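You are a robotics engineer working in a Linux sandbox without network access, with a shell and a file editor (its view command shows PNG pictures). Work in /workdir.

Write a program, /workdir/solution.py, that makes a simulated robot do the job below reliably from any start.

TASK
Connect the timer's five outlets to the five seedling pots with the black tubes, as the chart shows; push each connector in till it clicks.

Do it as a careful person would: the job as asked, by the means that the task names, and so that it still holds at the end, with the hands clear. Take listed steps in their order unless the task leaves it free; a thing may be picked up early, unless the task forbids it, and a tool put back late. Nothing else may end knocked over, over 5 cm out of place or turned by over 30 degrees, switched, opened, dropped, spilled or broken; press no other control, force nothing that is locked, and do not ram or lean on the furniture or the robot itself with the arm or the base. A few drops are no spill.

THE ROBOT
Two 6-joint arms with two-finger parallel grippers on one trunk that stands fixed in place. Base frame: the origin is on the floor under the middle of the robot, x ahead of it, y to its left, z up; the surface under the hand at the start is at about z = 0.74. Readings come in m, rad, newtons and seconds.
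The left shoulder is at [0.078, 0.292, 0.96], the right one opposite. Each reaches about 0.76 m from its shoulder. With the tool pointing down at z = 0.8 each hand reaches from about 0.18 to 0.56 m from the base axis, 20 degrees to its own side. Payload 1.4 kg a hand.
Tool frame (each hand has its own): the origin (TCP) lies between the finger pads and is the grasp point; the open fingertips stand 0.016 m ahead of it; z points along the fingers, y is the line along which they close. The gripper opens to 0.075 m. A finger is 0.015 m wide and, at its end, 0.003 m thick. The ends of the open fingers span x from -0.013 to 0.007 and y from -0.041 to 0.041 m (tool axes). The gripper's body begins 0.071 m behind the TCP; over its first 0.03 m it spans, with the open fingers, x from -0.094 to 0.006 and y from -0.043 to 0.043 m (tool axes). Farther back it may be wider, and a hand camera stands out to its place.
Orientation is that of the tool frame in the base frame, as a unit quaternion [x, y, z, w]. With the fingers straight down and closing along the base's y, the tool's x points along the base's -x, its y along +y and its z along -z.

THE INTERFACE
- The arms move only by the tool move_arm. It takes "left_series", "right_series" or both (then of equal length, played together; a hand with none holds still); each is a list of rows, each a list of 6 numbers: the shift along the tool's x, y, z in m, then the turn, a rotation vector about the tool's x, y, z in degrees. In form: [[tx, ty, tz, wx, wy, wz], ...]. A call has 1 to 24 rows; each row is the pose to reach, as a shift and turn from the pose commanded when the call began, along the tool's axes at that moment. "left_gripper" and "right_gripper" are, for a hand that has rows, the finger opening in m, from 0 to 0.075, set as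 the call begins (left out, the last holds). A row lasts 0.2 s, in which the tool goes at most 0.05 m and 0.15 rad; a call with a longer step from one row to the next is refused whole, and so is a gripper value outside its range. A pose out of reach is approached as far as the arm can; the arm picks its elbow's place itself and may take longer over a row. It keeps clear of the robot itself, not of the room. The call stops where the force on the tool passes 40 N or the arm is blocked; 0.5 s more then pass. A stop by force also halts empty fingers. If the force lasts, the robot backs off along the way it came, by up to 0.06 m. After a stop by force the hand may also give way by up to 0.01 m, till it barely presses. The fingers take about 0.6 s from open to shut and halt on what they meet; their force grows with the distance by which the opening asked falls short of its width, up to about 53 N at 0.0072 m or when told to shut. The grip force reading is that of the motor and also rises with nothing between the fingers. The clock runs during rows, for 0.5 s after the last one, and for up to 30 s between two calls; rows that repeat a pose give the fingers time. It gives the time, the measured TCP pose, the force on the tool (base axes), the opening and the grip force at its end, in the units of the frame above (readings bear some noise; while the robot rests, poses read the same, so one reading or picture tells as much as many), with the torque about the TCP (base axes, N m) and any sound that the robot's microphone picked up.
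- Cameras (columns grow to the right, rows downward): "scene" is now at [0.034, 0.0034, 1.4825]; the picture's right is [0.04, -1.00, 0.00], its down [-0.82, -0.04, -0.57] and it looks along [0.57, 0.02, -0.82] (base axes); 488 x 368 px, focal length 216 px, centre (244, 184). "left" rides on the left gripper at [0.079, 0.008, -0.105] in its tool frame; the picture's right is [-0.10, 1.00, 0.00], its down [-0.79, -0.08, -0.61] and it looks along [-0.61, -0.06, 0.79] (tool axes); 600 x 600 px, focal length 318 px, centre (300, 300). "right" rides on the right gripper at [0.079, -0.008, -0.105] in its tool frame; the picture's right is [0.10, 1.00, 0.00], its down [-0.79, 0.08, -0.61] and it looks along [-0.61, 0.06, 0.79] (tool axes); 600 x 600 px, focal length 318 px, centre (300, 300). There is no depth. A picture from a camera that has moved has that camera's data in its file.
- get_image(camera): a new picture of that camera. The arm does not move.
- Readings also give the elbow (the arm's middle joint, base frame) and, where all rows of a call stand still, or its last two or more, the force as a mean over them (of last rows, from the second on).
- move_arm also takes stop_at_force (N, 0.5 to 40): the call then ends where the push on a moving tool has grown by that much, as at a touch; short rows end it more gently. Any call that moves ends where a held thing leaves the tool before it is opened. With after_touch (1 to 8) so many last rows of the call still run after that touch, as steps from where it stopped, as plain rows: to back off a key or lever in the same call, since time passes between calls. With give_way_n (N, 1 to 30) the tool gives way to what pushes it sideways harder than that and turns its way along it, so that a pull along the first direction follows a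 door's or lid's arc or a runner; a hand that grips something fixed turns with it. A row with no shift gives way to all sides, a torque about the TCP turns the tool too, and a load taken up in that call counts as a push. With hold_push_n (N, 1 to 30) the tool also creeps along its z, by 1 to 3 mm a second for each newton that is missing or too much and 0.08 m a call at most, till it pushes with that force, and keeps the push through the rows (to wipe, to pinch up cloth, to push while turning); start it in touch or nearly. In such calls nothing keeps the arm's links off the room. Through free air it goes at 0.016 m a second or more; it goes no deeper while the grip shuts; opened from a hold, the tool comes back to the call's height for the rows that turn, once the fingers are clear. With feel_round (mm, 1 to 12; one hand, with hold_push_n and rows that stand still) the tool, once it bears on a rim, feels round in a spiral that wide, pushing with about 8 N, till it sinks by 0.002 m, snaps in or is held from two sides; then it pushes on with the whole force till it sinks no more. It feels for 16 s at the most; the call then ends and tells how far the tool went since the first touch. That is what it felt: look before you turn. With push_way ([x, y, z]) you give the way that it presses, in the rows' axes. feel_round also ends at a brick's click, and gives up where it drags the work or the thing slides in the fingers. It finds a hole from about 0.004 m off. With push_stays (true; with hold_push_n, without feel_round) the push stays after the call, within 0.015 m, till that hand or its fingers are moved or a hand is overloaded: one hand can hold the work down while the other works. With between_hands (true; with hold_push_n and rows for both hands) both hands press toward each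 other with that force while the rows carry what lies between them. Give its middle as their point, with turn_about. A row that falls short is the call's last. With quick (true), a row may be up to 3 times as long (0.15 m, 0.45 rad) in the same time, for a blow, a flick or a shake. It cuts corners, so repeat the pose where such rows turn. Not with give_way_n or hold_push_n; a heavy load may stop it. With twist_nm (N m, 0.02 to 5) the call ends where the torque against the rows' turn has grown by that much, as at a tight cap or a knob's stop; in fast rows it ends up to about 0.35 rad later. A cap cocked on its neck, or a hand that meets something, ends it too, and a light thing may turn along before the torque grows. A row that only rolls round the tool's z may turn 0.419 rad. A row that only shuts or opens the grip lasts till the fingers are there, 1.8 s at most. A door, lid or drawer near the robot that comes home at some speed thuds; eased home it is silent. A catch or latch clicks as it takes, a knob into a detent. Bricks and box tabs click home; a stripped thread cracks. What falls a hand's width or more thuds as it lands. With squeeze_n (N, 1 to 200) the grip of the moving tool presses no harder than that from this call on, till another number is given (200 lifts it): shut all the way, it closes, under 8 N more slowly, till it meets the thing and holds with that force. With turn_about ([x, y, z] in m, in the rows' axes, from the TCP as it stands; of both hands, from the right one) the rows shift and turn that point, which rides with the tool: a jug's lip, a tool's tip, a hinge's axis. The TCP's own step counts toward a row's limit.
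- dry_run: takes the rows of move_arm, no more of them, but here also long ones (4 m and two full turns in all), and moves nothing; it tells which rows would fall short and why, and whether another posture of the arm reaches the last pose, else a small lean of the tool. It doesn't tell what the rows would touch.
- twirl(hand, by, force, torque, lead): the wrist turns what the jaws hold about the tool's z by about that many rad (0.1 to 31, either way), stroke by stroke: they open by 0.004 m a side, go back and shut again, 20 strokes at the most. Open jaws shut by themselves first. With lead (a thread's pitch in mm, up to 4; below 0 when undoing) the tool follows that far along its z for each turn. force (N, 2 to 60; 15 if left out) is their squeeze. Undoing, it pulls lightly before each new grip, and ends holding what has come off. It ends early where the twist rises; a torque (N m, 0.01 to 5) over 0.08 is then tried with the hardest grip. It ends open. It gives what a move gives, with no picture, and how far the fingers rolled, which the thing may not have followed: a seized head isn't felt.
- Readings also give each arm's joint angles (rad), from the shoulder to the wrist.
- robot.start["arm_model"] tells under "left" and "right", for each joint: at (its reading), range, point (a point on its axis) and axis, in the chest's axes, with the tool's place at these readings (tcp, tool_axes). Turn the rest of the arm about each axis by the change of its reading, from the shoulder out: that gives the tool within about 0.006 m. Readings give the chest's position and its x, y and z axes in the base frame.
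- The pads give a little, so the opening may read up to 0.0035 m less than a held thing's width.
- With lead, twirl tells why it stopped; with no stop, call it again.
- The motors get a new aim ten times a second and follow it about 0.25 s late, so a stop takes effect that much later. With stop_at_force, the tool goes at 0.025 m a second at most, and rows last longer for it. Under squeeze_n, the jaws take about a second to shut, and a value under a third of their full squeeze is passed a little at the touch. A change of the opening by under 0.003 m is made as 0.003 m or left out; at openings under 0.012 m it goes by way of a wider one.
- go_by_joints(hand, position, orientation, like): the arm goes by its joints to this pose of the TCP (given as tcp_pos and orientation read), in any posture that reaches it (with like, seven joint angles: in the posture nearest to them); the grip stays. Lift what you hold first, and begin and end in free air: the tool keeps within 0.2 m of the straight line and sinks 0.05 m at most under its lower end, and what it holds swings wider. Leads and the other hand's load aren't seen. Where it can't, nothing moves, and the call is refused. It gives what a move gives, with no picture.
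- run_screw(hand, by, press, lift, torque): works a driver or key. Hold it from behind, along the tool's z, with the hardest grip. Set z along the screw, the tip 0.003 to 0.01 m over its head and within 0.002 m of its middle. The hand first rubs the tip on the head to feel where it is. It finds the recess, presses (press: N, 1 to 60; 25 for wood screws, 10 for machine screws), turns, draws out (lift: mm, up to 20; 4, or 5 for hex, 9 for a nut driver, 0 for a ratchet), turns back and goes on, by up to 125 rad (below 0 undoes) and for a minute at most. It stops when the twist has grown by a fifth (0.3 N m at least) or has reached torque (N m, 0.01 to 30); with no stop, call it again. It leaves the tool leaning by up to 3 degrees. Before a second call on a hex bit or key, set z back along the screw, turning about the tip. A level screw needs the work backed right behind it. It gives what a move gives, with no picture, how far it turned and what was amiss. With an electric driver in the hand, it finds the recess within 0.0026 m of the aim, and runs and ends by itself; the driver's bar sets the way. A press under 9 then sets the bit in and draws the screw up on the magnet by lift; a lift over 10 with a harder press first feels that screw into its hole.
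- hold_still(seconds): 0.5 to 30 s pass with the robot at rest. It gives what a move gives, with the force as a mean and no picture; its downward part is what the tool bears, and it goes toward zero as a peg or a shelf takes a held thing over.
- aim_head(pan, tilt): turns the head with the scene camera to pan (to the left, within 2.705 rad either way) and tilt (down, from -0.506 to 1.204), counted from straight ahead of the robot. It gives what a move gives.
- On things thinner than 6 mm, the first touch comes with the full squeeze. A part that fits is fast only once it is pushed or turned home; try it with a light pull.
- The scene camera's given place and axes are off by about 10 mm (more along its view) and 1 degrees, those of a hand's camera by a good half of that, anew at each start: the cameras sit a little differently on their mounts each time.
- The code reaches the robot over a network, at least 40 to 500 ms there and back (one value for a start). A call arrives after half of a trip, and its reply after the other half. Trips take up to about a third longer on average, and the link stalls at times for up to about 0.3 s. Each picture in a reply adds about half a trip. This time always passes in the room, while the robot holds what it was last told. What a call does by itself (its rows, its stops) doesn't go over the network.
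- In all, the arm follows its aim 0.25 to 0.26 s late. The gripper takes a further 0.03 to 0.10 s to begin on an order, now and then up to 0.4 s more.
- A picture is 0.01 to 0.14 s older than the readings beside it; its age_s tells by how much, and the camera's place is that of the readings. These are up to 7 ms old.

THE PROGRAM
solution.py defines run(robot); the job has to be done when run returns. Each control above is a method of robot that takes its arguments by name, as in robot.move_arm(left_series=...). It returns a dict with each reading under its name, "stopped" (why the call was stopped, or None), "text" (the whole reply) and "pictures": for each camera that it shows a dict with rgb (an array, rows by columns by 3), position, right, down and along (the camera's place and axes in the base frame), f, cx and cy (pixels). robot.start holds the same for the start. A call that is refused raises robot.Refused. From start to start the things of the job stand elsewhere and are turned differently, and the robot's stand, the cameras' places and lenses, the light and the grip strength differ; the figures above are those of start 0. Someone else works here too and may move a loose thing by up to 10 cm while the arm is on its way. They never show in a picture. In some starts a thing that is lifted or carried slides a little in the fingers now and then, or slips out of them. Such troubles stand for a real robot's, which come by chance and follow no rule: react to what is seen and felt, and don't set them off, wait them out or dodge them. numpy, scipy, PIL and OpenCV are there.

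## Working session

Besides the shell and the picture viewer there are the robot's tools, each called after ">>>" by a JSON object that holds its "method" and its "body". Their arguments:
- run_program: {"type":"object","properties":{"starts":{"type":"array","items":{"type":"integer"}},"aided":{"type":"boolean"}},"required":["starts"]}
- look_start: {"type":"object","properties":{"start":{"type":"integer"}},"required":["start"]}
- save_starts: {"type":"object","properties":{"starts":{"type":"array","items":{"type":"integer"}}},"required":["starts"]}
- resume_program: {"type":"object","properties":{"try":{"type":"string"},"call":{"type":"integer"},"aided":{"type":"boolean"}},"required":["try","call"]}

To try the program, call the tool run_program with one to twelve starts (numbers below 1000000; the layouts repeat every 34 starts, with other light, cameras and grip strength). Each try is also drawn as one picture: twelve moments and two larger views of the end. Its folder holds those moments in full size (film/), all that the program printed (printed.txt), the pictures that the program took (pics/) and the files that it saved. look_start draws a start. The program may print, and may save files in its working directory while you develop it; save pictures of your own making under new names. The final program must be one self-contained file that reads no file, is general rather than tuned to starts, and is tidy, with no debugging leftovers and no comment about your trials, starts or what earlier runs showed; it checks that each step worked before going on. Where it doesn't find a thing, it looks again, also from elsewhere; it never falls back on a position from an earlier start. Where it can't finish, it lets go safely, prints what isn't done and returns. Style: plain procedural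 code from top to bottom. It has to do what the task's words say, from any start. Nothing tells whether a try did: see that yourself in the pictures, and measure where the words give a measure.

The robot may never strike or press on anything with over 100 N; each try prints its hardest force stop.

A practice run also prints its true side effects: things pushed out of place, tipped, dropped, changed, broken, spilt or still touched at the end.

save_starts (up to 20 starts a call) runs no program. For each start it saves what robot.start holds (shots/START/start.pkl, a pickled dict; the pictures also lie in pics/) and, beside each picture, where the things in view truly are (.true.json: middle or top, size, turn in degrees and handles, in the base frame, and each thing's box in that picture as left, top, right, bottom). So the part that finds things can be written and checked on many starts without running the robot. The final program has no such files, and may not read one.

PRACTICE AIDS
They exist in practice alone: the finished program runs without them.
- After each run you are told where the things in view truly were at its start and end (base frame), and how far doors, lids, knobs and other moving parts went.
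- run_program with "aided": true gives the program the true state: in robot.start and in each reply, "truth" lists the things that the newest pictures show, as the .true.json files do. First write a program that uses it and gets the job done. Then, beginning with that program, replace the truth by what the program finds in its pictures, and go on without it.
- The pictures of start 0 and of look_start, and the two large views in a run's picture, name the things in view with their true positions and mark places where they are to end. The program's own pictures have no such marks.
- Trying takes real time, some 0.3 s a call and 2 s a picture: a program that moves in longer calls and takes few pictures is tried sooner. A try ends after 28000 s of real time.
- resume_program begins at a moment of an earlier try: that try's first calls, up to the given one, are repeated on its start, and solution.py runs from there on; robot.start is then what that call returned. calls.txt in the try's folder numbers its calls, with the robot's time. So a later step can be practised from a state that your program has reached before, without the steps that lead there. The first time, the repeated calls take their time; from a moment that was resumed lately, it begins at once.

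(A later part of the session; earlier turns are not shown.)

View /workdir/tmp/a.png

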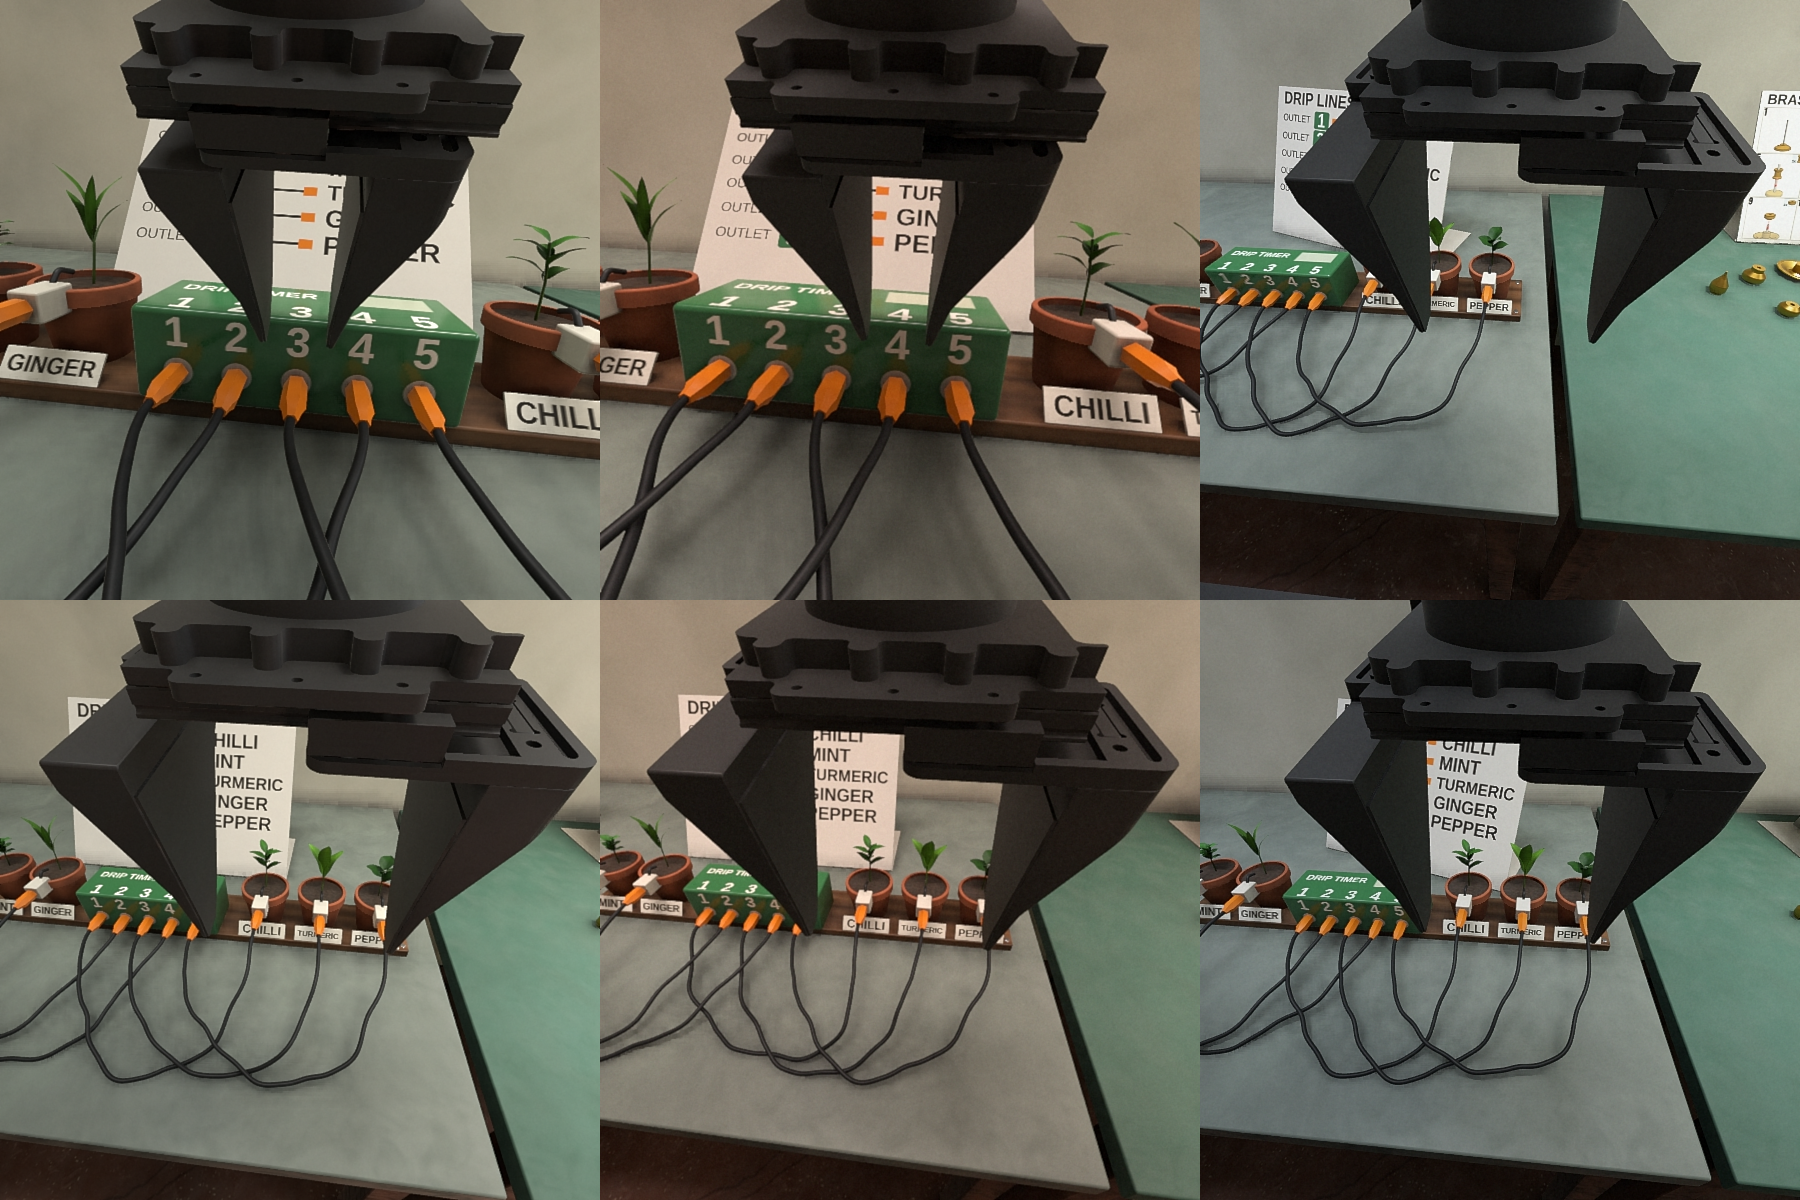

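```bash
cd /workdir && python3 - <<'E'
from PIL import Image
import glob,os
f=sorted(glob.glob('runs/047_start424/pics/*_right.png'),key=lambda p:int(os.path.basename(p).split('_')[0]))[-8:-2]
print([os.path.basename(p) for p in f])
W=Image.new('RGB',(1500,1000))
for i,p in enumerate(f):
    W.paste(Image.open(p).convert('RGB').rotate(180).resize((500,500)),(500*(i%3),500*(i//3)))
W.save('tmp/a.png')
E
sed -n 1,420p solution.py
```

```text
['352_right.png', '381_right.png', '446_right.png', '459_right.png', '471_right.png', '484_right.png']
"""Connect the drip timer's five outlets to the seedling pots as the chart shows.

The hand cameras are calibrated on the fingertips and on the board's ten holes, and the chart's words are matched
with the pots' labels. Then, line by line, a tube is drawn out of the heap by one end, lifted till it hangs and laid
afresh towards its pot. The held end goes into the outlet. The other end is picked up, pulled lightly to make sure
that it belongs to the same tube, and goes into the pot's socket. A connector counts as plugged once it has clicked,
and for as long as it is seen in its hole. At the end the connectors are pushed home once more.

Lengths are in metres. A yaw of 0 points into the board (the base's +x).
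"""
import itertools
from types import SimpleNamespace

import cv2
import numpy as np
from scipy.optimize import least_squares, linear_sum_assignment
from scipy.spatial.transform import Rotation

SIDES = ('left', 'right')
OUTWARD = {'left': 1, 'right': -1}
OTHER = {'left': 'right', 'right': 'left'}
FORWARD, LEFT, UP = np.eye(3)

# The board, measured from the hole of outlet 3: outlets 1 to 5, then the pots' sockets from left to right.
HOLES = np.array([[0, 0.0362 * k, 0] for k in (2, 1, 0, -1, -2)]
                 + [[0, y, 0.032] for y in (0.2521, 0.1663, -0.1661, -0.2516, -0.3371)])
LABEL, LABEL_UP = np.array([0.012, 0, -0.0124]), np.array([0.582, 0, 0.813])  # the labels lean below the sockets
TABLE_Z = 0.74
OUTLET_HEIGHT = 0.035
BRINK = -0.245  # nearer to the robot than this, a connector is at the table's edge

# A connector, along its axis from its middle: rings (station, radius) of the six-sided body and of the nipple.
BODY = ((-0.019, 0.0037), (-0.009, 0.007), (0.011, 0.007), (0.013, 0.0055))
NIPPLE = ((0.013, 0.0025), (0.0205, 0.0025), (0.023, 0.0018))
NOSE = 0.023
WIDEST = 0.0138  # fingers that stand wider than this hold more than a connector
SPAN = 0.507  # between the middles of a straight tube's two connectors
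TAUT = 0.495  # from a plugged connector's tail to the hand that holds the tube's other end
HANGING = 0.515  # the hand's height over the table when the lower end of a hanging tube touches it
LYING_Z = TABLE_Z + 0.006

# The arms: the joints that exist, their stiffness (N m / rad) and how far friction lets them trail (rad).
JOINTS = [0, 1, 3, 4, 5, 6]
STIFFNESS = np.array([80.0, 80.0, 80.0, 10.0, 10.0, 10.0])
TRAIL = np.array([0.005, 0.012, 0.009, 0.009, 0.010, 0.008])
WRIST_HANGS = 3.17  # sum of the pitch joints at which the hand's weight swings through the wrist's backlash
WIDE = 0.075
FINGERTIP = np.array([0.0055, 0.0, 0.0157])  # the lowest corner of the fingers, in the tool frame
STAND = np.array([0.174, 0.475, 0.865])  # how far the robot's own stand reaches ahead, to the sides and up

# The gripper's shape in the tool frame: a finger's (z, front edge, thickness), and corners of the body and camera.
FINGER = ((0.016, -0.005, 0.003), (0.006, -0.013, 0.005), (-0.004, -0.022, 0.007), (-0.017, -0.033, 0.013),
          (-0.031, -0.045, 0.021), (-0.047, -0.065, 0.03))
HAND = np.array([[x, side * y, z] for side in (-1, 1) for x, y, z in (
    (-0.1, 0.05, -0.057), (-0.05, 0.05, -0.065), (0.006, 0.05, -0.071),
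    (-0.1, 0.05, -0.11), (0.03, 0.04, -0.17), (0.1, 0.025, -0.112))])

# Ways of taking hold, as (cost, twist from the connector's heading, tilt, lean). Only the firm ones serve for pushing.
TILT = 36.0
PLAIN_GRASP = SimpleNamespace(twist=0, tilt=TILT, lean=0)
FIRM_GRASPS = sorted((abs(twist) / 30 + abs(lean) / 10, twist, TILT, lean)
                     for twist in (0, -15, 15, -30, 30) for lean in (0, -10, 10))
ANY_GRASPS = sorted((abs(twist) / 30 + abs(lean) / 14 + flip / 360 + (TILT - tilt) / 60, twist + flip, tilt, lean)
                    for twist in (0, -20, 20, -40, 40) for flip in (0, 180)
                    for tilt in (TILT, 12.0) for lean in (0, -14, 14, -28, 28))

LIGHT_PUSH, FIRM_PUSH = 3.0, 16.0  # newtons, while the nipple feels for its hole and to drive it home
SIGHT = 0.27  # how steeply the hand's camera looks down on a held nipple
SEARCH = 0.001 * np.array([0.7, 0.7, 0.7, 2.3, 3.4, 2.0, 0.0, -1.4, -2.8, -2.0, -0.3, 1.2])  # strokes beside the hole

# One arm's part of the calibration, and how uncertain each number is at first.
OFFSETS, BACKLASH, LEAN, SHIFT = slice(0, 6), 6, slice(7, 9), slice(9, 12)
MOUNT_SHIFT, MOUNT_TURN, LOCAL = slice(12, 15), slice(15, 18), slice(18, 24)
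ARM_SPREAD = np.repeat([0.04, 0.012, 0.015, 0.006, 0.012, 0.011, 0.0012, 0.003], [6, 1, 2, 3, 3, 3, 3, 3])
BOARD_SPREAD = np.array([0.025, 0.025, 0.002, 0.04])


class GiveUp(Exception):
    """The job cannot be carried on."""


# ---------------------------------------------------------------- geometry

def turn(vector):
    return cv2.Rodrigues(np.asarray(vector, float))[0]


def turn_vector(matrix):
    return Rotation.from_matrix(matrix).as_rotvec()


def wrap(degrees):
    return (degrees + 180) % 360 - 180


def heading(yaw):
    return np.array([np.cos(np.radians(yaw)), np.sin(np.radians(yaw)), 0.0])


def tool_axes(yaw, tilt, lean=0.0):
    """Fingers down, tilted forward along the heading and leaned about it."""
    return Rotation.from_euler('ZXY', [yaw, lean, 180 - tilt], degrees=True).as_matrix()


def difference(one, other):
    """How far two sightings of a connector lie apart, with a turn of 25 degrees counted as a centimetre."""
    return np.linalg.norm((one.centre - other.centre)[:2]) + 0.0004 * abs(wrap(one.yaw - other.yaw))


def on_board(job, points, board=None):
    """Board coordinates to base coordinates."""
    board = job.cal[:4] if board is None else board
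    return np.asarray(points) @ turn(UP * board[3]).T + board[:3]


def from_board(job, points):
    return (np.asarray(points) - job.cal[:3]) @ turn(UP * job.cal[3])


# ---------------------------------------------------------------- arms

def new_arm(start, side):
    model = start['arm_model'][side]
    axes = np.array(model['axis'])[JOINTS]
    first = 4 + len(ARM_SPREAD) * SIDES.index(side)
    return SimpleNamespace(
        side=side, part=slice(first, first + len(ARM_SPREAD)), chest=np.array(start['chest position']),
        axes=axes / np.linalg.norm(axes, axis=1)[:, None], points=np.array(model['point'])[JOINTS],
        zero=np.array(model['at'])[JOINTS], limits=np.array(model['range'])[JOINTS].T, tcp=np.array(model['tcp']),
        tool=Rotation.from_matrix(np.array(model['tool_axes']).T).as_matrix(),
        command=np.array(start[side + '_joint angles'])[JOINTS], lag=np.array([TRAIL, -TRAIL]))


def kinematics(arm, q):
    """Nominal tool position, tool axes and Jacobian."""
    axes, points, rotation, origin = np.zeros((6, 3)), np.zeros((6, 3)), np.eye(3), arm.chest
    for j in range(6):
        axes[j], points[j] = rotation @ arm.axes[j], rotation @ arm.points[j] + origin
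        rotation = rotation @ turn(arm.axes[j] * (q[j] - arm.zero[j]))
        origin = points[j] - rotation @ arm.points[j]
    tcp = rotation @ arm.tcp + origin
    return tcp, rotation @ arm.tool, np.vstack([np.cross(axes, tcp - points).T, axes.T])


def calibrated(arm, cal, q):
    """Where the tool really is when the joints read q."""
    c = cal[arm.part]
    actual = q + c[OFFSETS]
    actual[3] += c[BACKLASH] * np.tanh((WRIST_HANGS - q[1:4].sum()) / 0.05)
    tcp, axes, jacobian = kinematics(arm, actual)
    lean, shoulder = turn([*c[LEAN], 0]), arm.chest + arm.points[0]
    return shoulder + lean @ (tcp - shoulder) + c[SHIFT] + c[LOCAL][:3], turn(c[LOCAL][3:]) @ lean @ axes, jacobian


def joints(job, side):
    return np.array(job.reading[side + '_joint angles'])[JOINTS]


def hand_pose(job, side):
    """The tool's real pose now; the TCP reading is finer than the joint readings."""
    arm, q = job.arms[side], joints(job, side)
    tcp, axes, _ = calibrated(arm, job.cal, q)
    return tcp + job.reading[side + '_tcp_pos'] - kinematics(arm, q)[0], axes


def solve(job, side, position, axes, q=None):
    """Joint readings for a real pose, within the limits and with the position first; also how far they miss it."""
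    arm = job.arms[side]
    low, high = arm.limits + [[0.07], [-0.07]]
    low[2] = 0.45
    if q is None:
        wrist = position - 0.17 * axes[:, 2] - 0.04 * axes[:, 0] - arm.points[0]
        q = np.array([-np.arctan2(wrist[1], wrist[0]), 0.6, 1.7, 0.6, 1.57, 0.0])
    weight = np.repeat([1.0, 0.08], 3)
    for _ in range(40):
        tcp, tool, jacobian = calibrated(arm, job.cal, q)
        error = np.r_[position - tcp, turn_vector(axes @ tool.T)] * weight
        jacobian, free = jacobian * weight[:, None], np.ones(6, bool)
        for _ in range(2):
            step = np.linalg.solve((jacobian * free).T @ (jacobian * free) + 2e-5 * np.eye(6), error @ jacobian * free)
            free &= ~(((q <= low) & (step < 0)) | ((q >= high) & (step > 0)))
        if np.abs(step).max() < 1e-4:
            break
        q = np.clip(q + step * min(1.0, 0.4 / np.abs(step).max()), low, high)
    return q, np.linalg.norm(error)


def play(job, paths, grip=None, speed=0.04):
    """Send commanded joint paths (one for each moving hand) as rows. Returns False if the robot stopped early."""
    poses = {}
    for side, path in paths.items():
        arm = job.arms[side]
        poses[side] = [(arm.command, *kinematics(arm, arm.command)[:2])]
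        for q in path:
            last, tcp, tool = poses[side][-1]
            goal = kinematics(arm, q)
            count = int(max(np.linalg.norm(goal[0] - tcp) / speed, np.linalg.norm(turn_vector(tool.T @ goal[1])) / 0.13,
                            np.abs(q - last).max() / 0.2)) + 1
            poses[side] += [(k, *kinematics(arm, k)[:2]) for k in np.linspace(last, q, count + 1)[1:]]
    length = max(len(series) for series in poses.values())
    for first in range(0, length - 1, 24):
        call = {}
        for side, series in poses.items():
            series = (series + series[-1:] * length)[first:min(first + 25, length)]
            _, origin, frame = series[0]
            call[side + '_series'] = [[*map(float, (tcp - origin) @ frame),
                                       *map(float, np.degrees(turn_vector(frame.T @ tool)))]
                                      for _, tcp, tool in series[1:]]
            job.arms[side].command = series[-1][0]
            if grip is not None:
                call[side + '_gripper'] = float(grip)
        job.reading = job.robot.move_arm(**call)
        job.heard += str(job.reading.get('heard', ''))
        if job.reading['stopped'] or 'out of reach' in job.reading['text']:
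            job.reading = job.robot.hold_still(seconds=1.0)
            for side, arm in job.arms.items():
                arm.command = joints(job, side) - arm.lag.mean(0)
            return False
    return True


def line_to(job, side, waypoints, speed=0.04):
    """Joint readings along straight lines through real poses. A wide swing goes the way round that the joints allow."""
    q, path = joints(job, side), []
    position, axes = hand_pose(job, side)
    for goal, goal_axes in waypoints:
        swing = turn_vector(goal_axes @ axes.T)
        first, last = q, solve(job, side, goal, goal_axes)[0] if np.linalg.norm(swing) > 1.7 else None
        count = int(max(np.linalg.norm(goal - position) / (0.95 * speed), np.linalg.norm(swing) / 0.12)) + 1
        for k in np.arange(1, count + 1) / count:
            between = (turn(k * swing) @ axes if last is None
                       else calibrated(job.arms[side], job.cal, first + k * (last - first))[1])
            q, _ = solve(job, side, position + k * (goal - position), between, q)
            path.append(q)
        position, axes = goal, goal_axes
    return path


def lead(job, side, path):
    """Commands that bring the joints to these readings despite sag and friction, and the way each joint last goes."""
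    arm, q = job.arms[side], joints(job, side)
    lag, way, commands = q - arm.command, np.zeros(6), []
    lag = np.clip(lag, arm.lag.min(0) - 0.005, arm.lag.max(0) + 0.005)
    for goal in path:
        moves = np.abs(goal - q) > 0.003
        way = np.where(moves, np.sign(goal - q), way)
        lag = np.where(moves, np.where(way > 0, arm.lag[1], arm.lag[0]), lag)
        q = np.where(moves, goal, q)
        commands.append(goal - lag)
    return commands, way


def move(job, routes, grip=None, speed=0.04, free=True, rest=0):
    """Move hands through real poses. In free air the joints' lag is learned from where they come to rest."""
    led = {side: lead(job, side, line_to(job, side, route, speed)) for side, route in routes.items()}
    done = play(job, {side: path + path[-1:] * rest for side, (path, _) in led.items()}, grip, min(0.047, 1.5 * speed))
    for side, (_, way) in led.items() if done and free else ():
        arm = job.arms[side]
        surprise = joints(job, side) - arm.command - np.where(way > 0, arm.lag[1], arm.lag[0])
        if np.abs(surprise).max() > 0.04:
            arm.command = joints(job, side) - arm.lag.mean(0)
            move(job, {side: routes[side][-1:]}, free=False, rest=rest)
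        else:
            arm.lag += np.clip(surprise, -0.015, 0.015) * np.abs(way) * np.array([0.25 - 0.1 * way, 0.25 + 0.1 * way])
    return done


def steer(job, side, position, axes, speed=0.025):
    """A short step that also makes up for what the last one missed."""
    now = solve(job, side, *hand_pose(job, side), joints(job, side))[0]
    return play(job, {side: [job.arms[side].command + solve(job, side, position, axes, now)[0] - now]}, speed=speed)


def set_grip(job, side, opening):
    play(job, {side: [job.arms[side].command] * 3}, opening)
    return job.reading[side + '_opening']


def transit(job, side, position, axes, height=0.88):
    """Waypoints up to a clear height, across and down to a pose."""
    here, here_axes = hand_pose(job, side)
    if np.linalg.norm((position - here)[:2]) < 0.03:
        return [(position, axes)]
    route = [(np.r_[here[:2], height], here_axes)] if here[2] < height - 0.01 else []
    route += [(np.r_[position[:2], height], axes)] if position[2] < height - 0.01 else []
    return route + [(position, axes)]


def parking(job, side):
    return transit(job, side, np.array([0.27, 0.48 * OUTWARD[side], 1.02]), tool_axes(0, 10), 0.95)


# ---------------------------------------------------------------- pictures and calibration

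def project(view, points):
    local = (np.asarray(points) - view.position) @ view.axes
    return local[..., :2] / np.maximum(local[..., 2:], 0.01) * view.f + view.centre


def rectify(view, image, origin, down, across, shape):
    """Resample a picture on a plane: row i and column j lie at origin + i * down + j * across."""
    i, j = np.indices(shape)[..., None]
    pixels = project(view, origin + i * down + j * across).astype(np.float32)
    return cv2.remap(image, pixels[..., 0], pixels[..., 1], cv2.INTER_LINEAR)


def new_view(picture):
    return SimpleNamespace(
        rgb=np.asarray(picture['rgb'], np.float32), f=picture['f'],
        centre=np.array([picture['cx'], picture['cy']]) - 0.5,
        position=np.array(picture['position']), axes=np.c_[picture['right'], picture['down'], picture['along']])


def placed(view, cal):
    """A hand camera's view at the pose that this calibration gives it."""
    c = cal[view.arm.part]
    tcp, tool, _ = calibrated(view.arm, cal, view.q)
    return SimpleNamespace(**{**vars(view), 'tcp': tcp + tool @ view.fine, 'tool': tool,
                              'position': tcp + tool @ (view.mount + c[MOUNT_SHIFT]),
                              'axes': tool @ turn(c[MOUNT_TURN]) @ view.mount_axes})


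def take_picture(job, side):
    reply = job.robot.get_image(camera=side)
    view = new_view(reply['pictures'][side])
    view.arm, view.q = job.arms[side], joints(job, side)
    tcp, tool, _ = kinematics(view.arm, view.q)
    view.mount, view.mount_axes = (view.position - tcp) @ tool, tool.T @ view.axes
    view.fine = (job.reading[side + '_tcp_pos'] - tcp) @ tool
    return view


def slopes(predict, cal, arm):
    value = predict(cal).ravel()
    jacobian = np.zeros((len(value), len(cal)))
    for k in [*range(4), *range(len(cal))[arm.part]]:
        jacobian[:, k] = (predict(cal + 1e-5 * np.eye(len(cal))[k]).ravel() - value) / 1e-5
    return value, jacobian


def absorb(job, arm, predict, measured, noise):
    """Iterated Kalman update of the calibration with measured pixels."""
    cal = job.cal
    for _ in range(3):
        value, jacobian = slopes(predict, cal, arm)
        gain = np.linalg.solve(jacobian @ job.cov @ jacobian.T + noise ** 2 * np.eye(len(value)), jacobian @ job.cov).T
        cal = job.cal + gain @ (np.ravel(measured) - value + jacobian @ (cal - job.cal))
    cov = job.cov - gain @ jacobian @ job.cov
    job.cal, job.cov = cal, (cov + cov.T) / 2


def find_dots(job, view):
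    """Pixels of dark dots in a light surround, of the holes' size, on the plane of the board's face."""
    step = 0.0005
    origin = on_board(job, [0, 0.42, 0.16])
    down, across = -UP * step, (on_board(job, -LEFT) - on_board(job, 0 * LEFT)) * step
    face = rectify(view, view.rgb[..., 0] + view.rgb[..., 2], origin, down, across, (640, 1840))
    face = cv2.GaussianBlur(face, (0, 0), 1.2)
    i, j = np.indices((25, 25)) - 12
    radius = np.hypot(i, j)
    ring = cv2.erode(face, (np.abs(radius - 11) < 0.8).astype(np.uint8))
    core = cv2.filter2D(face, -1, (radius < 4) / np.sum(radius < 4))
    contrast = (ring - core) / (ring + core + 20)
    dots = []
    for row, column in np.argwhere((contrast > 0.07) & (contrast == cv2.dilate(contrast, np.ones((15, 15))))):
        spot = np.array([column, row], float)
        for _ in range(4):
            patch = cv2.getRectSubPix(face, (25, 25), tuple(spot))
            level = 0.8 * ring[row, column] + 0.2 * core[row, column]
            weight = np.clip(level - patch, 0, None) * (radius < 10.5) + 1e-9
            spot += np.array([np.sum(weight * j), np.sum(weight * i)]) / weight.sum()
        dots.append(project(view, origin + spot[1] * down + spot[0] * across))
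    return np.array(dots).reshape(-1, 2)


def match_dots(expected, spread, dots, candidates):
    """The likeliest pairing of holes with dots: each single pair is tried and extended greedily."""
    def likelihoods(mean, cov, pairs):
        scores = np.full((len(HOLES), len(dots)), -np.inf)
        for h in set(candidates) - set(pairs):
            block = cov[2 * h:2 * h + 2, 2 * h:2 * h + 2]
            miss = dots - mean[2 * h:2 * h + 2]
            distance = np.sum(miss @ np.linalg.inv(block) * miss, axis=1)
            scores[h] = np.where(distance < 20, 8 - 0.5 * distance - 0.5 * np.log(np.linalg.det(block)), -np.inf)
        scores[:, list(pairs.values())] = -np.inf
        return scores

    best, best_total = {}, 3.0
    for h, d in np.argwhere(np.isfinite(likelihoods(expected, spread, {}))):
        mean, cov, pairs, total = expected, spread, {}, 0.0
        scores = likelihoods(mean, cov, pairs)
        while not pairs or scores[h, d] > 0:
            total, pairs[h], rows = total + scores[h, d], d, slice(2 * h, 2 * h + 2)
            gain = cov[:, rows] @ np.linalg.inv(cov[rows, rows])
            mean, cov = mean + gain @ (dots[d] - mean[rows]), cov - gain @ cov[rows]
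            scores = likelihoods(mean, cov, pairs)
            h, d = np.unravel_index(scores.argmax(), scores.shape)
        if total > best_total:
            best, best_total = pairs, total
    return best


def register(job, view, least=1):
    """Refine the calibration on the free holes that a picture shows. Returns the placed view, with their pixels."""
    local = np.arange(len(job.cal))[view.arm.part][LOCAL]
    job.cal, job.cov = job.cal.copy(), job.cov.copy()
    job.cal[local], job.cov[local], job.cov[:, local] = 0, 0, 0
    job.cov[local, local] = ARM_SPREAD[LOCAL] ** 2 * (9 if abs(view.q[1:4].sum() - WRIST_HANGS) < 0.12 else 1)

    def predict(cal):
        return project(placed(view, cal), on_board(job, HOLES, cal[:4]))

    expected, jacobian = slopes(predict, job.cal, view.arm)
    candidates = [h for h in range(len(HOLES))
                  if h not in job.plugged and np.abs(expected[2 * h:2 * h + 2] - 300).max() < 380]
    dots = find_dots(job, placed(view, job.cal))
    pairs = match_dots(expected, jacobian @ job.cov @ jacobian.T + np.eye(len(expected)), dots, candidates)
    pairs = pairs if len(pairs) >= least else {}
    if pairs:
        absorb(job, view.arm, lambda cal: predict(cal)[list(pairs)], dots[list(pairs.values())], 0.4)
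```

View /workdir/tmp/a.png

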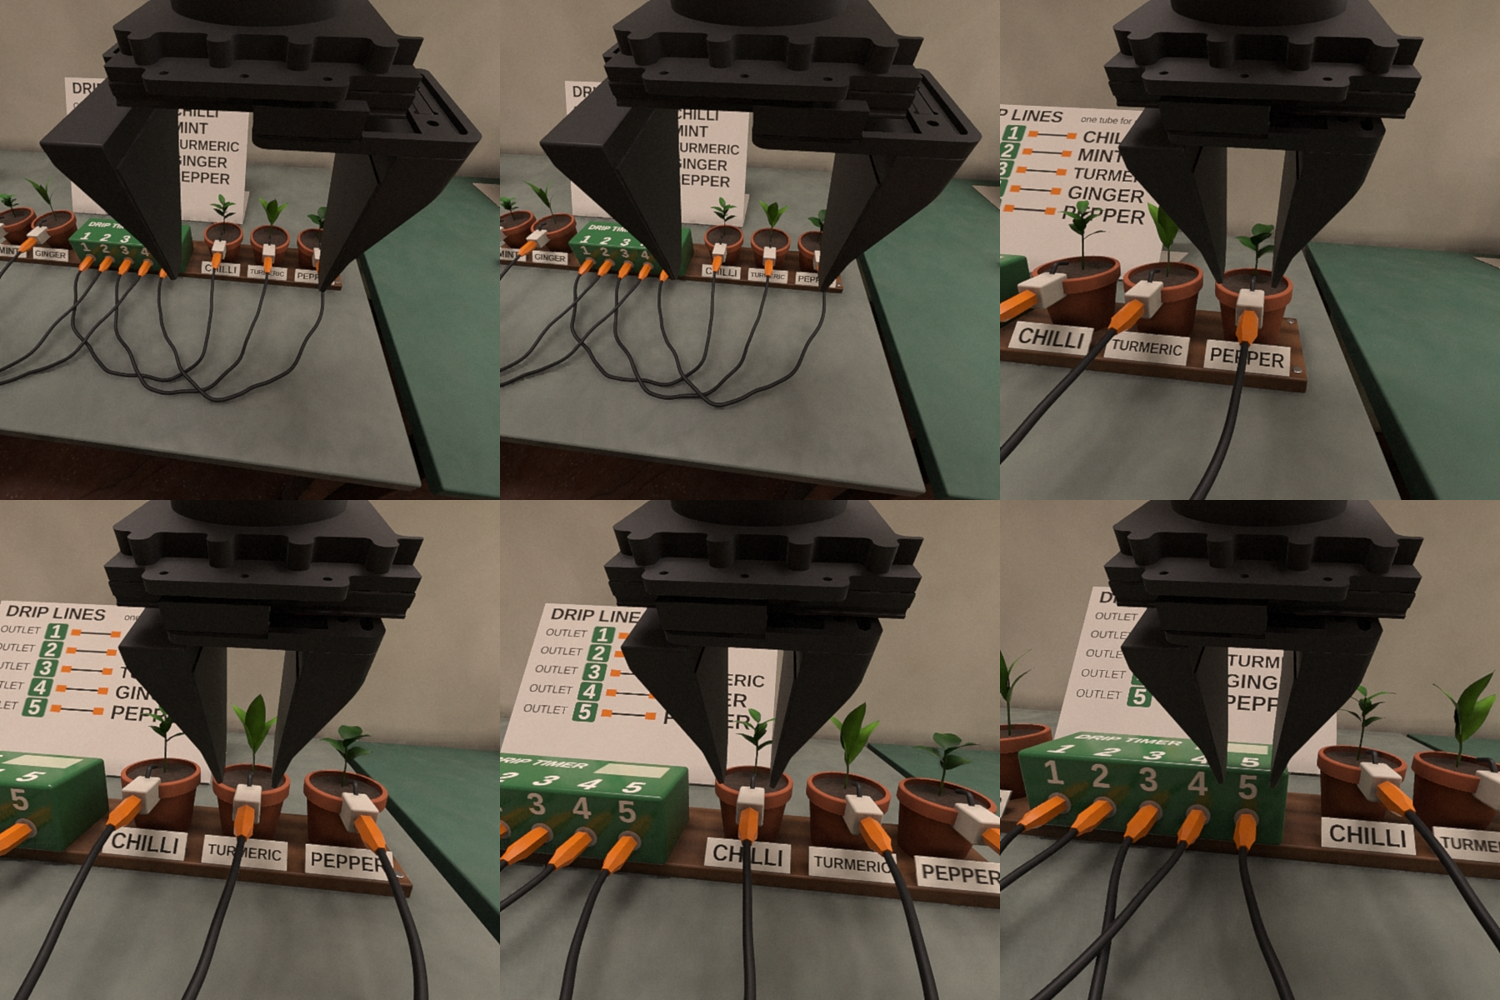

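```bash
cd /workdir && sed -n 1020,1473p solution.py
```

```text
        return None
    if not move(job, {side: [(position + 0.025 * UP, axes)]}, speed=0.02, free=False):
        return None
    for height, speed in ((0.016, 0.025), (0.009, 0.025), (0.003, 0.005), (-0.002, 0.0015)):
        held_up = hand_pose(job, side)[0][2] > position[2] + height + 0.022
        if held_up or not steer(job, side, position + height * UP, axes, speed):
            return None
    opening = set_grip(job, side, 0.0)
    return connector if opening > 0.009 else None


def inspect(hold, view):
    """Find the held nipple's tip in the tool frame; it is None if the connector does not sit well enough for pushing.

    A tail that stands high was lifted by its tube while the nose lay on the table.
    """
    position, axes = grasp_pose(SimpleNamespace(centre=np.zeros(3), yaw=0.0), PLAIN_GRASP)
    centre = hold.ahead * FORWARD - position
    (aside, above), score = find_root(view, view.tcp + view.tool @ (centre @ axes), view.tool @ axes.T)
    rise = min(above, 0.0015 - above)
    sound = score > 0.45 and abs(aside) < 0.0019 and -0.0041 < above < 0.0045 and abs(hold.ahead) < 0.006
    hold.tip, hold.droop = (centre + [NOSE, 0, rise]) @ axes if sound else None, np.degrees((above - rise) / (2 * NOSE))


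def let_go(job, side):
    job.holds.pop(side, None)
    set_grip(job, side, min(job.reading[side + '_opening'] + 0.013, 0.026))
    position, axes = hand_pose(job, side)
    away = -0.025 if from_board(job, position)[0] > -0.05 else 0.0
    move(job, {side: [(position + [away, 0, height], axes) for height in (0.035, 0.07)]}, speed=0.025, free=False)


def take(job, connector, grasp):
    """Pick a connector up. Its hold has a tip only if it is fit for pushing home. Returns whether it is held."""
    side, lying = grasp.side, pick(job, connector, grasp)
    job.tried.append((connector.centre, grasp))
    if lying is None:
        let_go(job, side)
        return False
    job.free = [c for c in job.free if c is not connector]
    tcp, tool = pose = hand_pose(job, side)
    ahead = (grasp_pose(lying, grasp)[0] - tcp) @ heading(lying.yaw)
    hold = job.holds[side] = SimpleNamespace(lying=lying, pose=pose, ahead=ahead, tip=None)
    move(job, {side: [(tcp + 0.025 * UP, tool)]}, speed=0.02, free=False, rest=1)
    if holding(job, side) and grasp.firm and job.reading[side + '_opening'] < WIDEST:
        inspect(hold, placed(take_picture(job, side), job.cal))
    return holding(job, side)


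def lay_down(job, side, taker, pivot, length, longest):
    """Lay the held connector where the taker's hand can get it well, with its tube drawn out from a pivot."""
    here, here_axes = hand_pose(job, side)
    spot, position, axes = choose_spot(job, side, taker, pivot, length, longest)
    make_room(job, side, position)
    height = max(here[2], 0.83 if np.linalg.norm(position - here) > 0.08 else 0.78)
    clear = min(here[0], job.cal[0] - 0.06)
    route = [(np.r_[here[:2], max(here[2], 0.78)], here_axes), (np.r_[clear, here[1], height], here_axes),
             (np.r_[position[:2], height], axes), (position + 0.014 * UP, axes)]
    if move(job, {side: route}, speed=0.025, free=False):
        steer(job, side, position + 0.001 * UP, axes, 0.005)
    if holding(job, side):
        job.loose = spot
    let_go(job, side)


def lay_aside(job, side):
    """Pull the held end of a loose tube some way on, into the open, and lay it down."""
    taker = nearer_hand(job.holds[side].lying)
    lay_down(job, side, taker, hand_pose(job, side)[0] - 0.5 * OUTWARD[taker] * LEFT, 0.53, 0.75)


def draw_out(job, side):
    """Draw the held tube lengthwise from among the others, and lift it till it hangs. Returns whether it is still held.

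    The hand stays low for as long as it can, so that no tube that lies on top is lifted and thrown. It bears away from
    the table's edge, since a tube that is twisted round the held one comes along.
    """
    (here, axes), out = hand_pose(job, side), OUTWARD[side]
    x, along = np.clip(here[0] + 0.02, 0.25, job.cal[0] - 0.1), tool_axes(90 * out, TILT)
    if any(out * (HOLES[hole, 1] - from_board(job, here)[1]) > -0.03 for hole in job.plugged):
        first, height = np.r_[x, here[1] - 0.01 * out, 0.855], 0.86  # over the plugged tubes
    else:
        first, height = np.r_[x, here[1] + 0.05 * out, 0.8], 0.81
    far = np.array([job.cal[0] - 0.04, job.cal[1] + 0.8 * out, height])
    while out * (far - first)[1] > 0.03 and not reaches(job, side, far + 0.02 * out * LEFT, along):
        far = far + 0.02 * (first - far) / np.linalg.norm(first - far)
    route = [(first, axes), (far, along), hanging_pose(job, side, job.cal[:3] + [-0.09, 0.58 * out, 0], 0.04)]
    return move(job, {side: route}, speed=0.03, free=False) and holding(job, side)


def hoist(job, side):
    """Lift the held tube close to the board till it hangs, which fetches its other end back from out of sight."""
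    (here, axes), out, x = hand_pose(job, side), OUTWARD[side], job.cal[0] - 0.06
    route = [(np.r_[x, here[1] - 0.05 * out, 0.9], axes),
             hanging_pose(job, side, np.array([x, here[1] - 0.2 * out, 0]), 0.06)]
    make_room(job, side, route[1][0])
    return move(job, {side: route}, speed=0.02, free=False) and holding(job, side)


def lift_out(job, side, connector):
    """Get a connector's tube clear of the others. The other hand meanwhile holds fast a tube that might come along."""
    if connector.lone:
        return hoist(job, side)
    neighbour, helper = endangered(job, connector), OTHER[side]
    grasp = neighbour and find_grasp(job, neighbour, [helper], ANY_GRASPS)
    if not grasp:
        return draw_out(job, side)
    if pick(job, neighbour, grasp) is None or job.reading[helper + '_opening'] > WIDEST:
        let_go(job, helper)
    drawn = draw_out(job, side)
    let_go(job, helper)
    move(job, {helper: parking(job, helper)})
    return drawn


def pay_out(job, side, foot, hole):
    """Set the lower end of the hanging tube down, and bring the held end in an arc about it in front of a hole."""
    (top, top_axes), (goal, goal_axes) = hanging_pose(job, side, foot), waiting_pose(job, side, hole)
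    make_room(job, side, min(foot, goal, key=lambda place: OUTWARD[side] * place[1]))
    here, here_axes = hand_pose(job, side)
    lift = 0.08 if np.linalg.norm(top - here) > 0.35 else 0.04
    route = [(here + (lift - 0.04) * UP, here_axes), hanging_pose(job, side, foot, lift)]
    for k in np.linspace(0, 1, 7):
        chord = top + k * (goal - top) - foot
        length = (1 - k) * np.linalg.norm(top - foot) + k * np.linalg.norm(goal - foot) - 0.05 * np.sin(np.pi * k)
        axes = turn(k * turn_vector(goal_axes @ top_axes.T)) @ top_axes
        route.append((foot + chord * length / np.linalg.norm(chord), axes))
    return move(job, {side: route}, speed=0.03, free=False) and holding(job, side)


def tethered(job, side, anchor, way):
    """Draw the held connector lightly away from a plugged one: if both belong to one tube, that holds the hand back."""
    hold, tail, yaw = job.holds[side], on_board(job, HOLES[anchor] - 0.03 * FORWARD), 98 * way
    direction = 0.995 * heading(yaw) + 0.1 * UP
    axes = turn(UP * np.radians(yaw - hold.lying.yaw)) @ hold.pose[1]
    route = [(np.r_[hold.pose[0][:2], 0.82], hold.pose[1])]
    route += [(tail + (TAUT + extra) * direction, axes) for extra in (-0.05, 0.035)]
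    move(job, {side: route}, speed=0.02, free=False, rest=1)
    reached = np.linalg.norm(hand_pose(job, side)[0] - tail)
    move(job, {side: [(tail + (TAUT - 0.085) * direction, axes)]}, speed=0.03, free=False)
    return holding(job, side) and abs(reached - TAUT) < 0.018


# ---------------------------------------------------------------- plugging in

def nose_place(job, side, hole):
    """Where the held nipple's tip is, measured from a hole."""
    tcp, tool = hand_pose(job, side)
    return from_board(job, tcp + tool @ job.holds[side].tip) - HOLES[hole]


def nose_pose(job, side, hole, *place):
    """The hand's pose that puts the held nipple's tip at this place, square to the board."""
    axes = tool_axes(np.degrees(job.cal[3]), TILT + job.holds[side].droop)
    return on_board(job, HOLES[hole] + place) - axes @ job.holds[side].tip, axes


def nose_jacobian(job, side):
    jacobian = kinematics(job.arms[side], joints(job, side))[2]
    jacobian[:3] += np.cross(jacobian[3:].T, hand_pose(job, side)[1] @ job.holds[side].tip).T
    return jacobian


def relax(job, side):
    play(job, {side: [joints(job, side) - job.arms[side].lag.mean(0)]})


def slide(job, side, hole, places, push):
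    """Lead the nipple's tip through places while it bears on the board with a push (N)."""
    arm, q, path = job.arms[side], joints(job, side), []
    load = push @ nose_jacobian(job, side)[:3] / STIFFNESS
    for place in places:
        last, q = q, solve(job, side, *nose_pose(job, side, hole, *place), q)[0]
        path.append(q + load - arm.lag.mean(0) + np.tanh((q - last) / 0.002) * (arm.lag[0] - arm.lag[1]) / 2)
    return play(job, {side: path}, speed=0.025)


def seek(job, side, hole, lift):
    """Stroke up and down over the hole with a light push, a little more aside each time, till the nipple is caught."""
    approach = [nose_pose(job, side, hole, x, 0, lift - SIGHT * x) for x in (-0.022, -0.012)]
    if not move(job, {side: approach}, speed=0.02, free=False):
        return False
    if not move(job, {side: [nose_pose(job, side, hole, 0.001, 0, lift)]}, speed=0.005, free=False):
        return False
    play(job, {side: [job.arms[side].command + LIGHT_PUSH * nose_jacobian(job, side)[0] / STIFFNESS] * 2}, speed=0.015)
    places, drag, sideways = [nose_place(job, side, hole)], 0.75, 0.0
    level = lift - SIGHT * places[0][0]
    way = 1 if places[0][2] < level else -1
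    for aside in SEARCH * OUTWARD[side]:
        if places[-1][0] > min(0.004 + places[0][0], 0.01) + 0.002 or abs(places[-1][2] - level) > 0.009:
            return False
        goal = np.array([places[-1][0], aside, level + 0.0033 * way])
        path = np.linspace(places[-1], goal, 10)
        path[1:-1] += 0.0025 * np.array([[0, np.cos(k * np.pi / 2), np.sin(k * np.pi / 2)] for k in range(8)])
        if not slide(job, side, hole, path, np.array([LIGHT_PUSH, sideways, drag * way])):
            return False
        places.append(nose_place(job, side, hole))
        sunk = max(place[0] for place in places[-2:]) - min(place[0] for place in places) > 0.0022
        if len(places) > 2 and drag > 2.2 and abs(places[-1][2] - places[-2][2]) < (0.0043 if sunk else 0.003):
            return abs(places[-1][1]) < 0.0055 and abs(places[-1][2] - level) < 0.006
        drag = np.clip(drag + 280 * way * (goal[2] - places[-1][2]), 0, 2.6)
        sideways, way = np.clip(sideways + 120 * (aside - places[-1][1]), -1.2, 1.2), -way
    return False


def one_newton(job, side):
    """How far the joints' command has to lie beyond their place for each newton that the nose pushes into the board."""
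    jacobian = nose_jacobian(job, side)
    return np.linalg.solve(jacobian, np.r_[0.0006 * FORWARD, 0, 0, 0]) + jacobian[0] / STIFFNESS


def push(job, side, hole, start, force):
    """Push the held connector in from a start with a force (N), rocking it about its tip. Returns False on a stop."""
    jacobian, newton = nose_jacobian(job, side), one_newton(job, side)
    rest = solve(job, side, *nose_pose(job, side, hole, *start), joints(job, side))[0] - job.arms[side].lag.mean(0)
    rocking = [np.linalg.solve(jacobian, 0.05 * np.array([0, 0, 0, 0, np.cos(a), np.sin(a)]))
               for a in np.arange(6) * np.pi / 3]
    path = [rest + force * newton + rock for rock in rocking] + [rest + force * newton, rest + 4 * newton]
    return play(job, {side: path}, speed=0.03)


def push_home(job, side, hole):
    """Push firmly, and harder as long as the connector is on its way in. Returns whether it clicked."""
    start, job.heard = nose_place(job, side, hole), ''
    for force in (FIRM_PUSH, FIRM_PUSH + 3, FIRM_PUSH + 8):
        done = push(job, side, hole, start, force)
        shift = nose_place(job, side, hole) - start
        if 'snap' in job.heard:
            if not done or shift[0] < 0.0065:
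                push(job, side, hole, start, FIRM_PUSH)  # it has clicked, but may stand a little short of home
            return True
        if not done or np.linalg.norm(shift[1:]) > 0.005 or not 0.0017 < shift[0] < 0.012:
            break
    return False


def waiting_pose(job, side, hole):
    return nose_pose(job, side, hole, -0.04, -0.032 * OUTWARD[side], 0.85 - job.cal[2] - HOLES[hole, 2])


def carry(job, side, hole):
    """Bring the held connector before a hole. The hand nears the board before it turns, so the tube sweeps less."""
    (here, here_axes), (place, axes) = hand_pose(job, side), waiting_pose(job, side, hole)
    make_room(job, side, place)
    route = [(np.r_[min(here[0], place[0]), here[1], max(here[2], 0.85)], here_axes),
             (np.r_[place[0] - 0.01, 0.75 * here[1] + 0.25 * place[1], place[2]], here_axes), (place, axes)]
    return move(job, {side: route}, speed=0.03) and holding(job, side)


def sight_hole(job, side, hole):
    """Look at a hole and at the held connector beside it, from further aside while a finger hides the hole.

    Returns whether the hole was seen and the connector sits well.
    """
    for beside in (0.023, 0.027, 0.031):
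        route = [nose_pose(job, side, hole, -0.025, -(beside + extra) * OUTWARD[side], 0.013) for extra in (0.008, 0)]
        if not move(job, {side: route}, speed=0.03, rest=1) or not holding(job, side):
            return False
        view = register(job, take_picture(job, side))
        inspect(job.holds[side], view)
        if job.holds[side].tip is None:
            return False
        if hole in view.holes:
            return True
    return False


def pull_out(job, side, hole):
    """Pull the held connector straight back, harder each time. Returns whether it has come out and is still held."""
    rest, newton = joints(job, side) - job.arms[side].lag.mean(0), one_newton(job, side)
    for force in (10, 16, 22, 28):
        play(job, {side: [rest - force * newton] * 2}, speed=0.02)
        if not holding(job, side) or nose_place(job, side, hole)[0] < -0.003:
            return holding(job, side)
    relax(job, side)
    return False


def insert(job, side, hole):
    """Push the held connector into the hole before which it waits, and let go of it. Returns whether it clicked."""
    for lift in (0.0013, 0.0038, -0.0012, 0.0013):
        if not sight_hole(job, side, hole):
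            return False
        clicked = seek(job, side, hole, lift) and push_home(job, side, hole)
        relax(job, side)
        if clicked:
            job.plugged.add(hole)
            job.pressed, job.tried = set(), []
            let_go(job, side)
            return True
        if not holding(job, side):
            return False
        back = nose_pose(job, side, hole, -0.022, *nose_place(job, side, hole)[1:])
        move(job, {side: [back]}, speed=0.01, free=False)
        if not holding(job, side) or (nose_place(job, side, hole)[0] > -0.003 and not pull_out(job, side, hole)):
            return False
    return False


def grip_plugged(job, side, hole):
    """Take hold of a plugged connector. Returns whether it is held."""
    def plugged_pose(drop=0.0):
        connector = SimpleNamespace(centre=on_board(job, HOLES[hole] + [-0.015, 0, -drop]), yaw=np.degrees(job.cal[3]))
        return connector, grasp_pose(connector, PLAIN_GRASP)

    position, axes = plugged_pose()[1]
    make_room(job, side, position)
    move(job, {side: transit(job, side, position + [-0.025, 0, 0.05], axes)}, 0.025, rest=1)
    register(job, take_picture(job, side))
    position, axes = plugged_pose()[1]
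    arrived = move(job, {side: [(position + [-0.012, 0, 0.022], axes)]}, speed=0.02, free=False)
    arrived = arrived and all(steer(job, side, position + height * np.array([-0.4, 0, 1]), axes)
                              for height in (0.012, 0.005, 0.001, 0))
    if not arrived or set_grip(job, side, 0.0) < 0.009:
        let_go(job, side)
        return False
    lying, pose = plugged_pose(job.cal[2] + HOLES[hole, 2] - LYING_Z)
    ahead = (position - hand_pose(job, side)[0])[0]
    tip = (on_board(job, HOLES[hole] + 0.009 * FORWARD) - position) @ axes
    job.holds[side] = SimpleNamespace(lying=lying, pose=pose, ahead=ahead, tip=tip, droop=0.0)
    return True


def unplug(job, side, hole):
    """Pull a plugged connector out. Returns whether it is free and held."""
    if not grip_plugged(job, side, hole):
        return False
    if not pull_out(job, side, hole):
        let_go(job, side)
        return False
    job.plugged.remove(hole)
    clear = nose_pose(job, side, hole, -0.036, 0, 0.02)
    return move(job, {side: [clear]}, speed=0.02, free=False) and holding(job, side)


# ---------------------------------------------------------------- the job

def lay_line(job, side, lines, connector=None):
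    """Draw the held tube out, lay it afresh on top, and plug its held end into the outlet of one of these lines."""
    line = next((line for line in lines if line.side == side), None)
    outlet, way = (line.outlet, line.way) if line else (2, OUTWARD[side])
    spot = choose_landing(job, side, outlet, way)
    lifted = lift_out(job, side, connector) if connector else draw_out(job, side)
    if lifted and pay_out(job, side, spot.foot, outlet) and line and insert(job, side, outlet):
        line.expected, line.strangers, line.patience = spot, job.free, 5
    elif holding(job, side):
        lay_down(job, side, 'right' if way > 0 else 'left', spot.centre, 0.58, 0.68)


def start_line(job, lines):
    """Begin one of these lines with a loose tube. Returns whether there was a connector to try."""
    connector, grasp = choose_end(job, lines)
    if connector is not None and take(job, connector, grasp):
        hold = job.holds[grasp.side]
        if hold.tip is not None and grasp.side == nearer_hand(hold.lying):
            lay_line(job, grasp.side, lines, connector)
        else:
            lay_aside(job, grasp.side)
    return connector is not None


def finish_line(job, line):
    """Plug the loose end of a line's tube into its socket. Returns whether there was a connector to try."""
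    mate, taker = likeliest_mate(job, line), hand_for(job, line.socket, line.way)
    grasp = mate and (find_grasp(job, mate, [taker], FIRM_GRASPS) or find_grasp(job, mate, SIDES, ANY_GRASPS))
    line.patience -= 1 if grasp else 2
    if not grasp or not take(job, mate, grasp):
        return bool(grasp)
    side = grasp.side
    if side == taker and job.holds[side].tip is not None:
        if tethered(job, side, line.outlet, line.way):
            line.strangers = job.free
            if carry(job, side, line.socket) and insert(job, side, line.socket):
                return True
        elif holding(job, side):
            lay_aside(job, side)
            line.strangers, line.patience = line.strangers + [job.loose], line.patience - 2
            return True
    if holding(job, side):
        lay_down(job, side, taker, on_board(job, HOLES[line.outlet] - 0.13 * FORWARD), 0.38, 0.41)
    line.expected = job.loose
    return True


def restart_line(job, line):
    """The loose end of a line's tube is lost or can't be used: pull the other end out, and lay the tube afresh."""
    hole = line.outlet if line.outlet in job.plugged else line.socket
    side = hand_for(job, hole, line.way)
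    if unplug(job, side, hole):
        lay_line(job, side, [line])
    elif holding(job, side):
        lay_aside(job, side)
    return hole not in job.plugged or line.patience > 0


def press_again(job):
    """Push the connectors home once more, as a pull on a tube can leave one proud. Returns whether all were pushed."""
    for side in SIDES:
        holes = [hole for hole in job.plugged - job.pressed if hand_for(job, hole, HOLES[hole, 1]) == side]
        for hole in sorted(holes, key=lambda hole: -OUTWARD[side] * HOLES[hole, 1]):
            if grip_plugged(job, side, hole):
                room = job.holds[side].ahead > -0.0035  # with a grip further forward the fingers meet the board first
                if push(job, side, hole, nose_place(job, side, hole), FIRM_PUSH) and holding(job, side) and room:
                    job.pressed.add(hole)
                relax(job, side)
                let_go(job, side)
        move(job, {side: parking(job, side)})
    return job.pressed == job.plugged


def plugged_ends(job, line):
    return len(job.plugged & {line.outlet, line.socket})


def connect_all(job):
    """Look, take the next step, and look again, till all lines are seen to be plugged in at both ends."""
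    fruitless = 0
    for _ in range(60):
        survey(job, fruitless)
        begun = [line for line in job.lines if plugged_ends(job, line) == 1]
        waiting = [line for line in job.lines if plugged_ends(job, line) == 0]
        if begun:
            acted = finish_line(job, begun[0]) if begun[0].patience > 0 else restart_line(job, begun[0])
        elif waiting:
            acted = start_line(job, waiting)
        elif job.pressed != job.plugged:
            acted = press_again(job)
        else:
            return
        fruitless = 0 if acted else fruitless + 1
        if fruitless > 4:
            raise GiveUp('no further connector could be found, grasped or pushed home')
    raise GiveUp('too many attempts have failed')


def run(robot):
    job = new_job(robot)
    try:
        move(job, {side: parking(job, side) for side in SIDES}, WIDE)
        job.cal[:4] = find_board(job)
        views = []
        for side in SIDES:
            views += calibrate_hand(job, side)
            move(job, {side: parking(job, side)})
        job.lines = plan_lines(job, read_chart(job, views))
        connect_all(job)
        print('All five outlets are connected as the chart shows.')
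    except (GiveUp, robot.Refused) as reason:
        done = {line.outlet for line in job.lines if plugged_ends(job, line) == 2}
        missing = [outlet + 1 for outlet in range(5) if outlet not in done]
        print('Not finished: %s. Outlets not connected: %s' % (reason, missing or 'none'))
        for side in list(job.holds):
            lay_aside(job, side)
    move(job, {side: parking(job, side) for side in SIDES}, WIDE)
```

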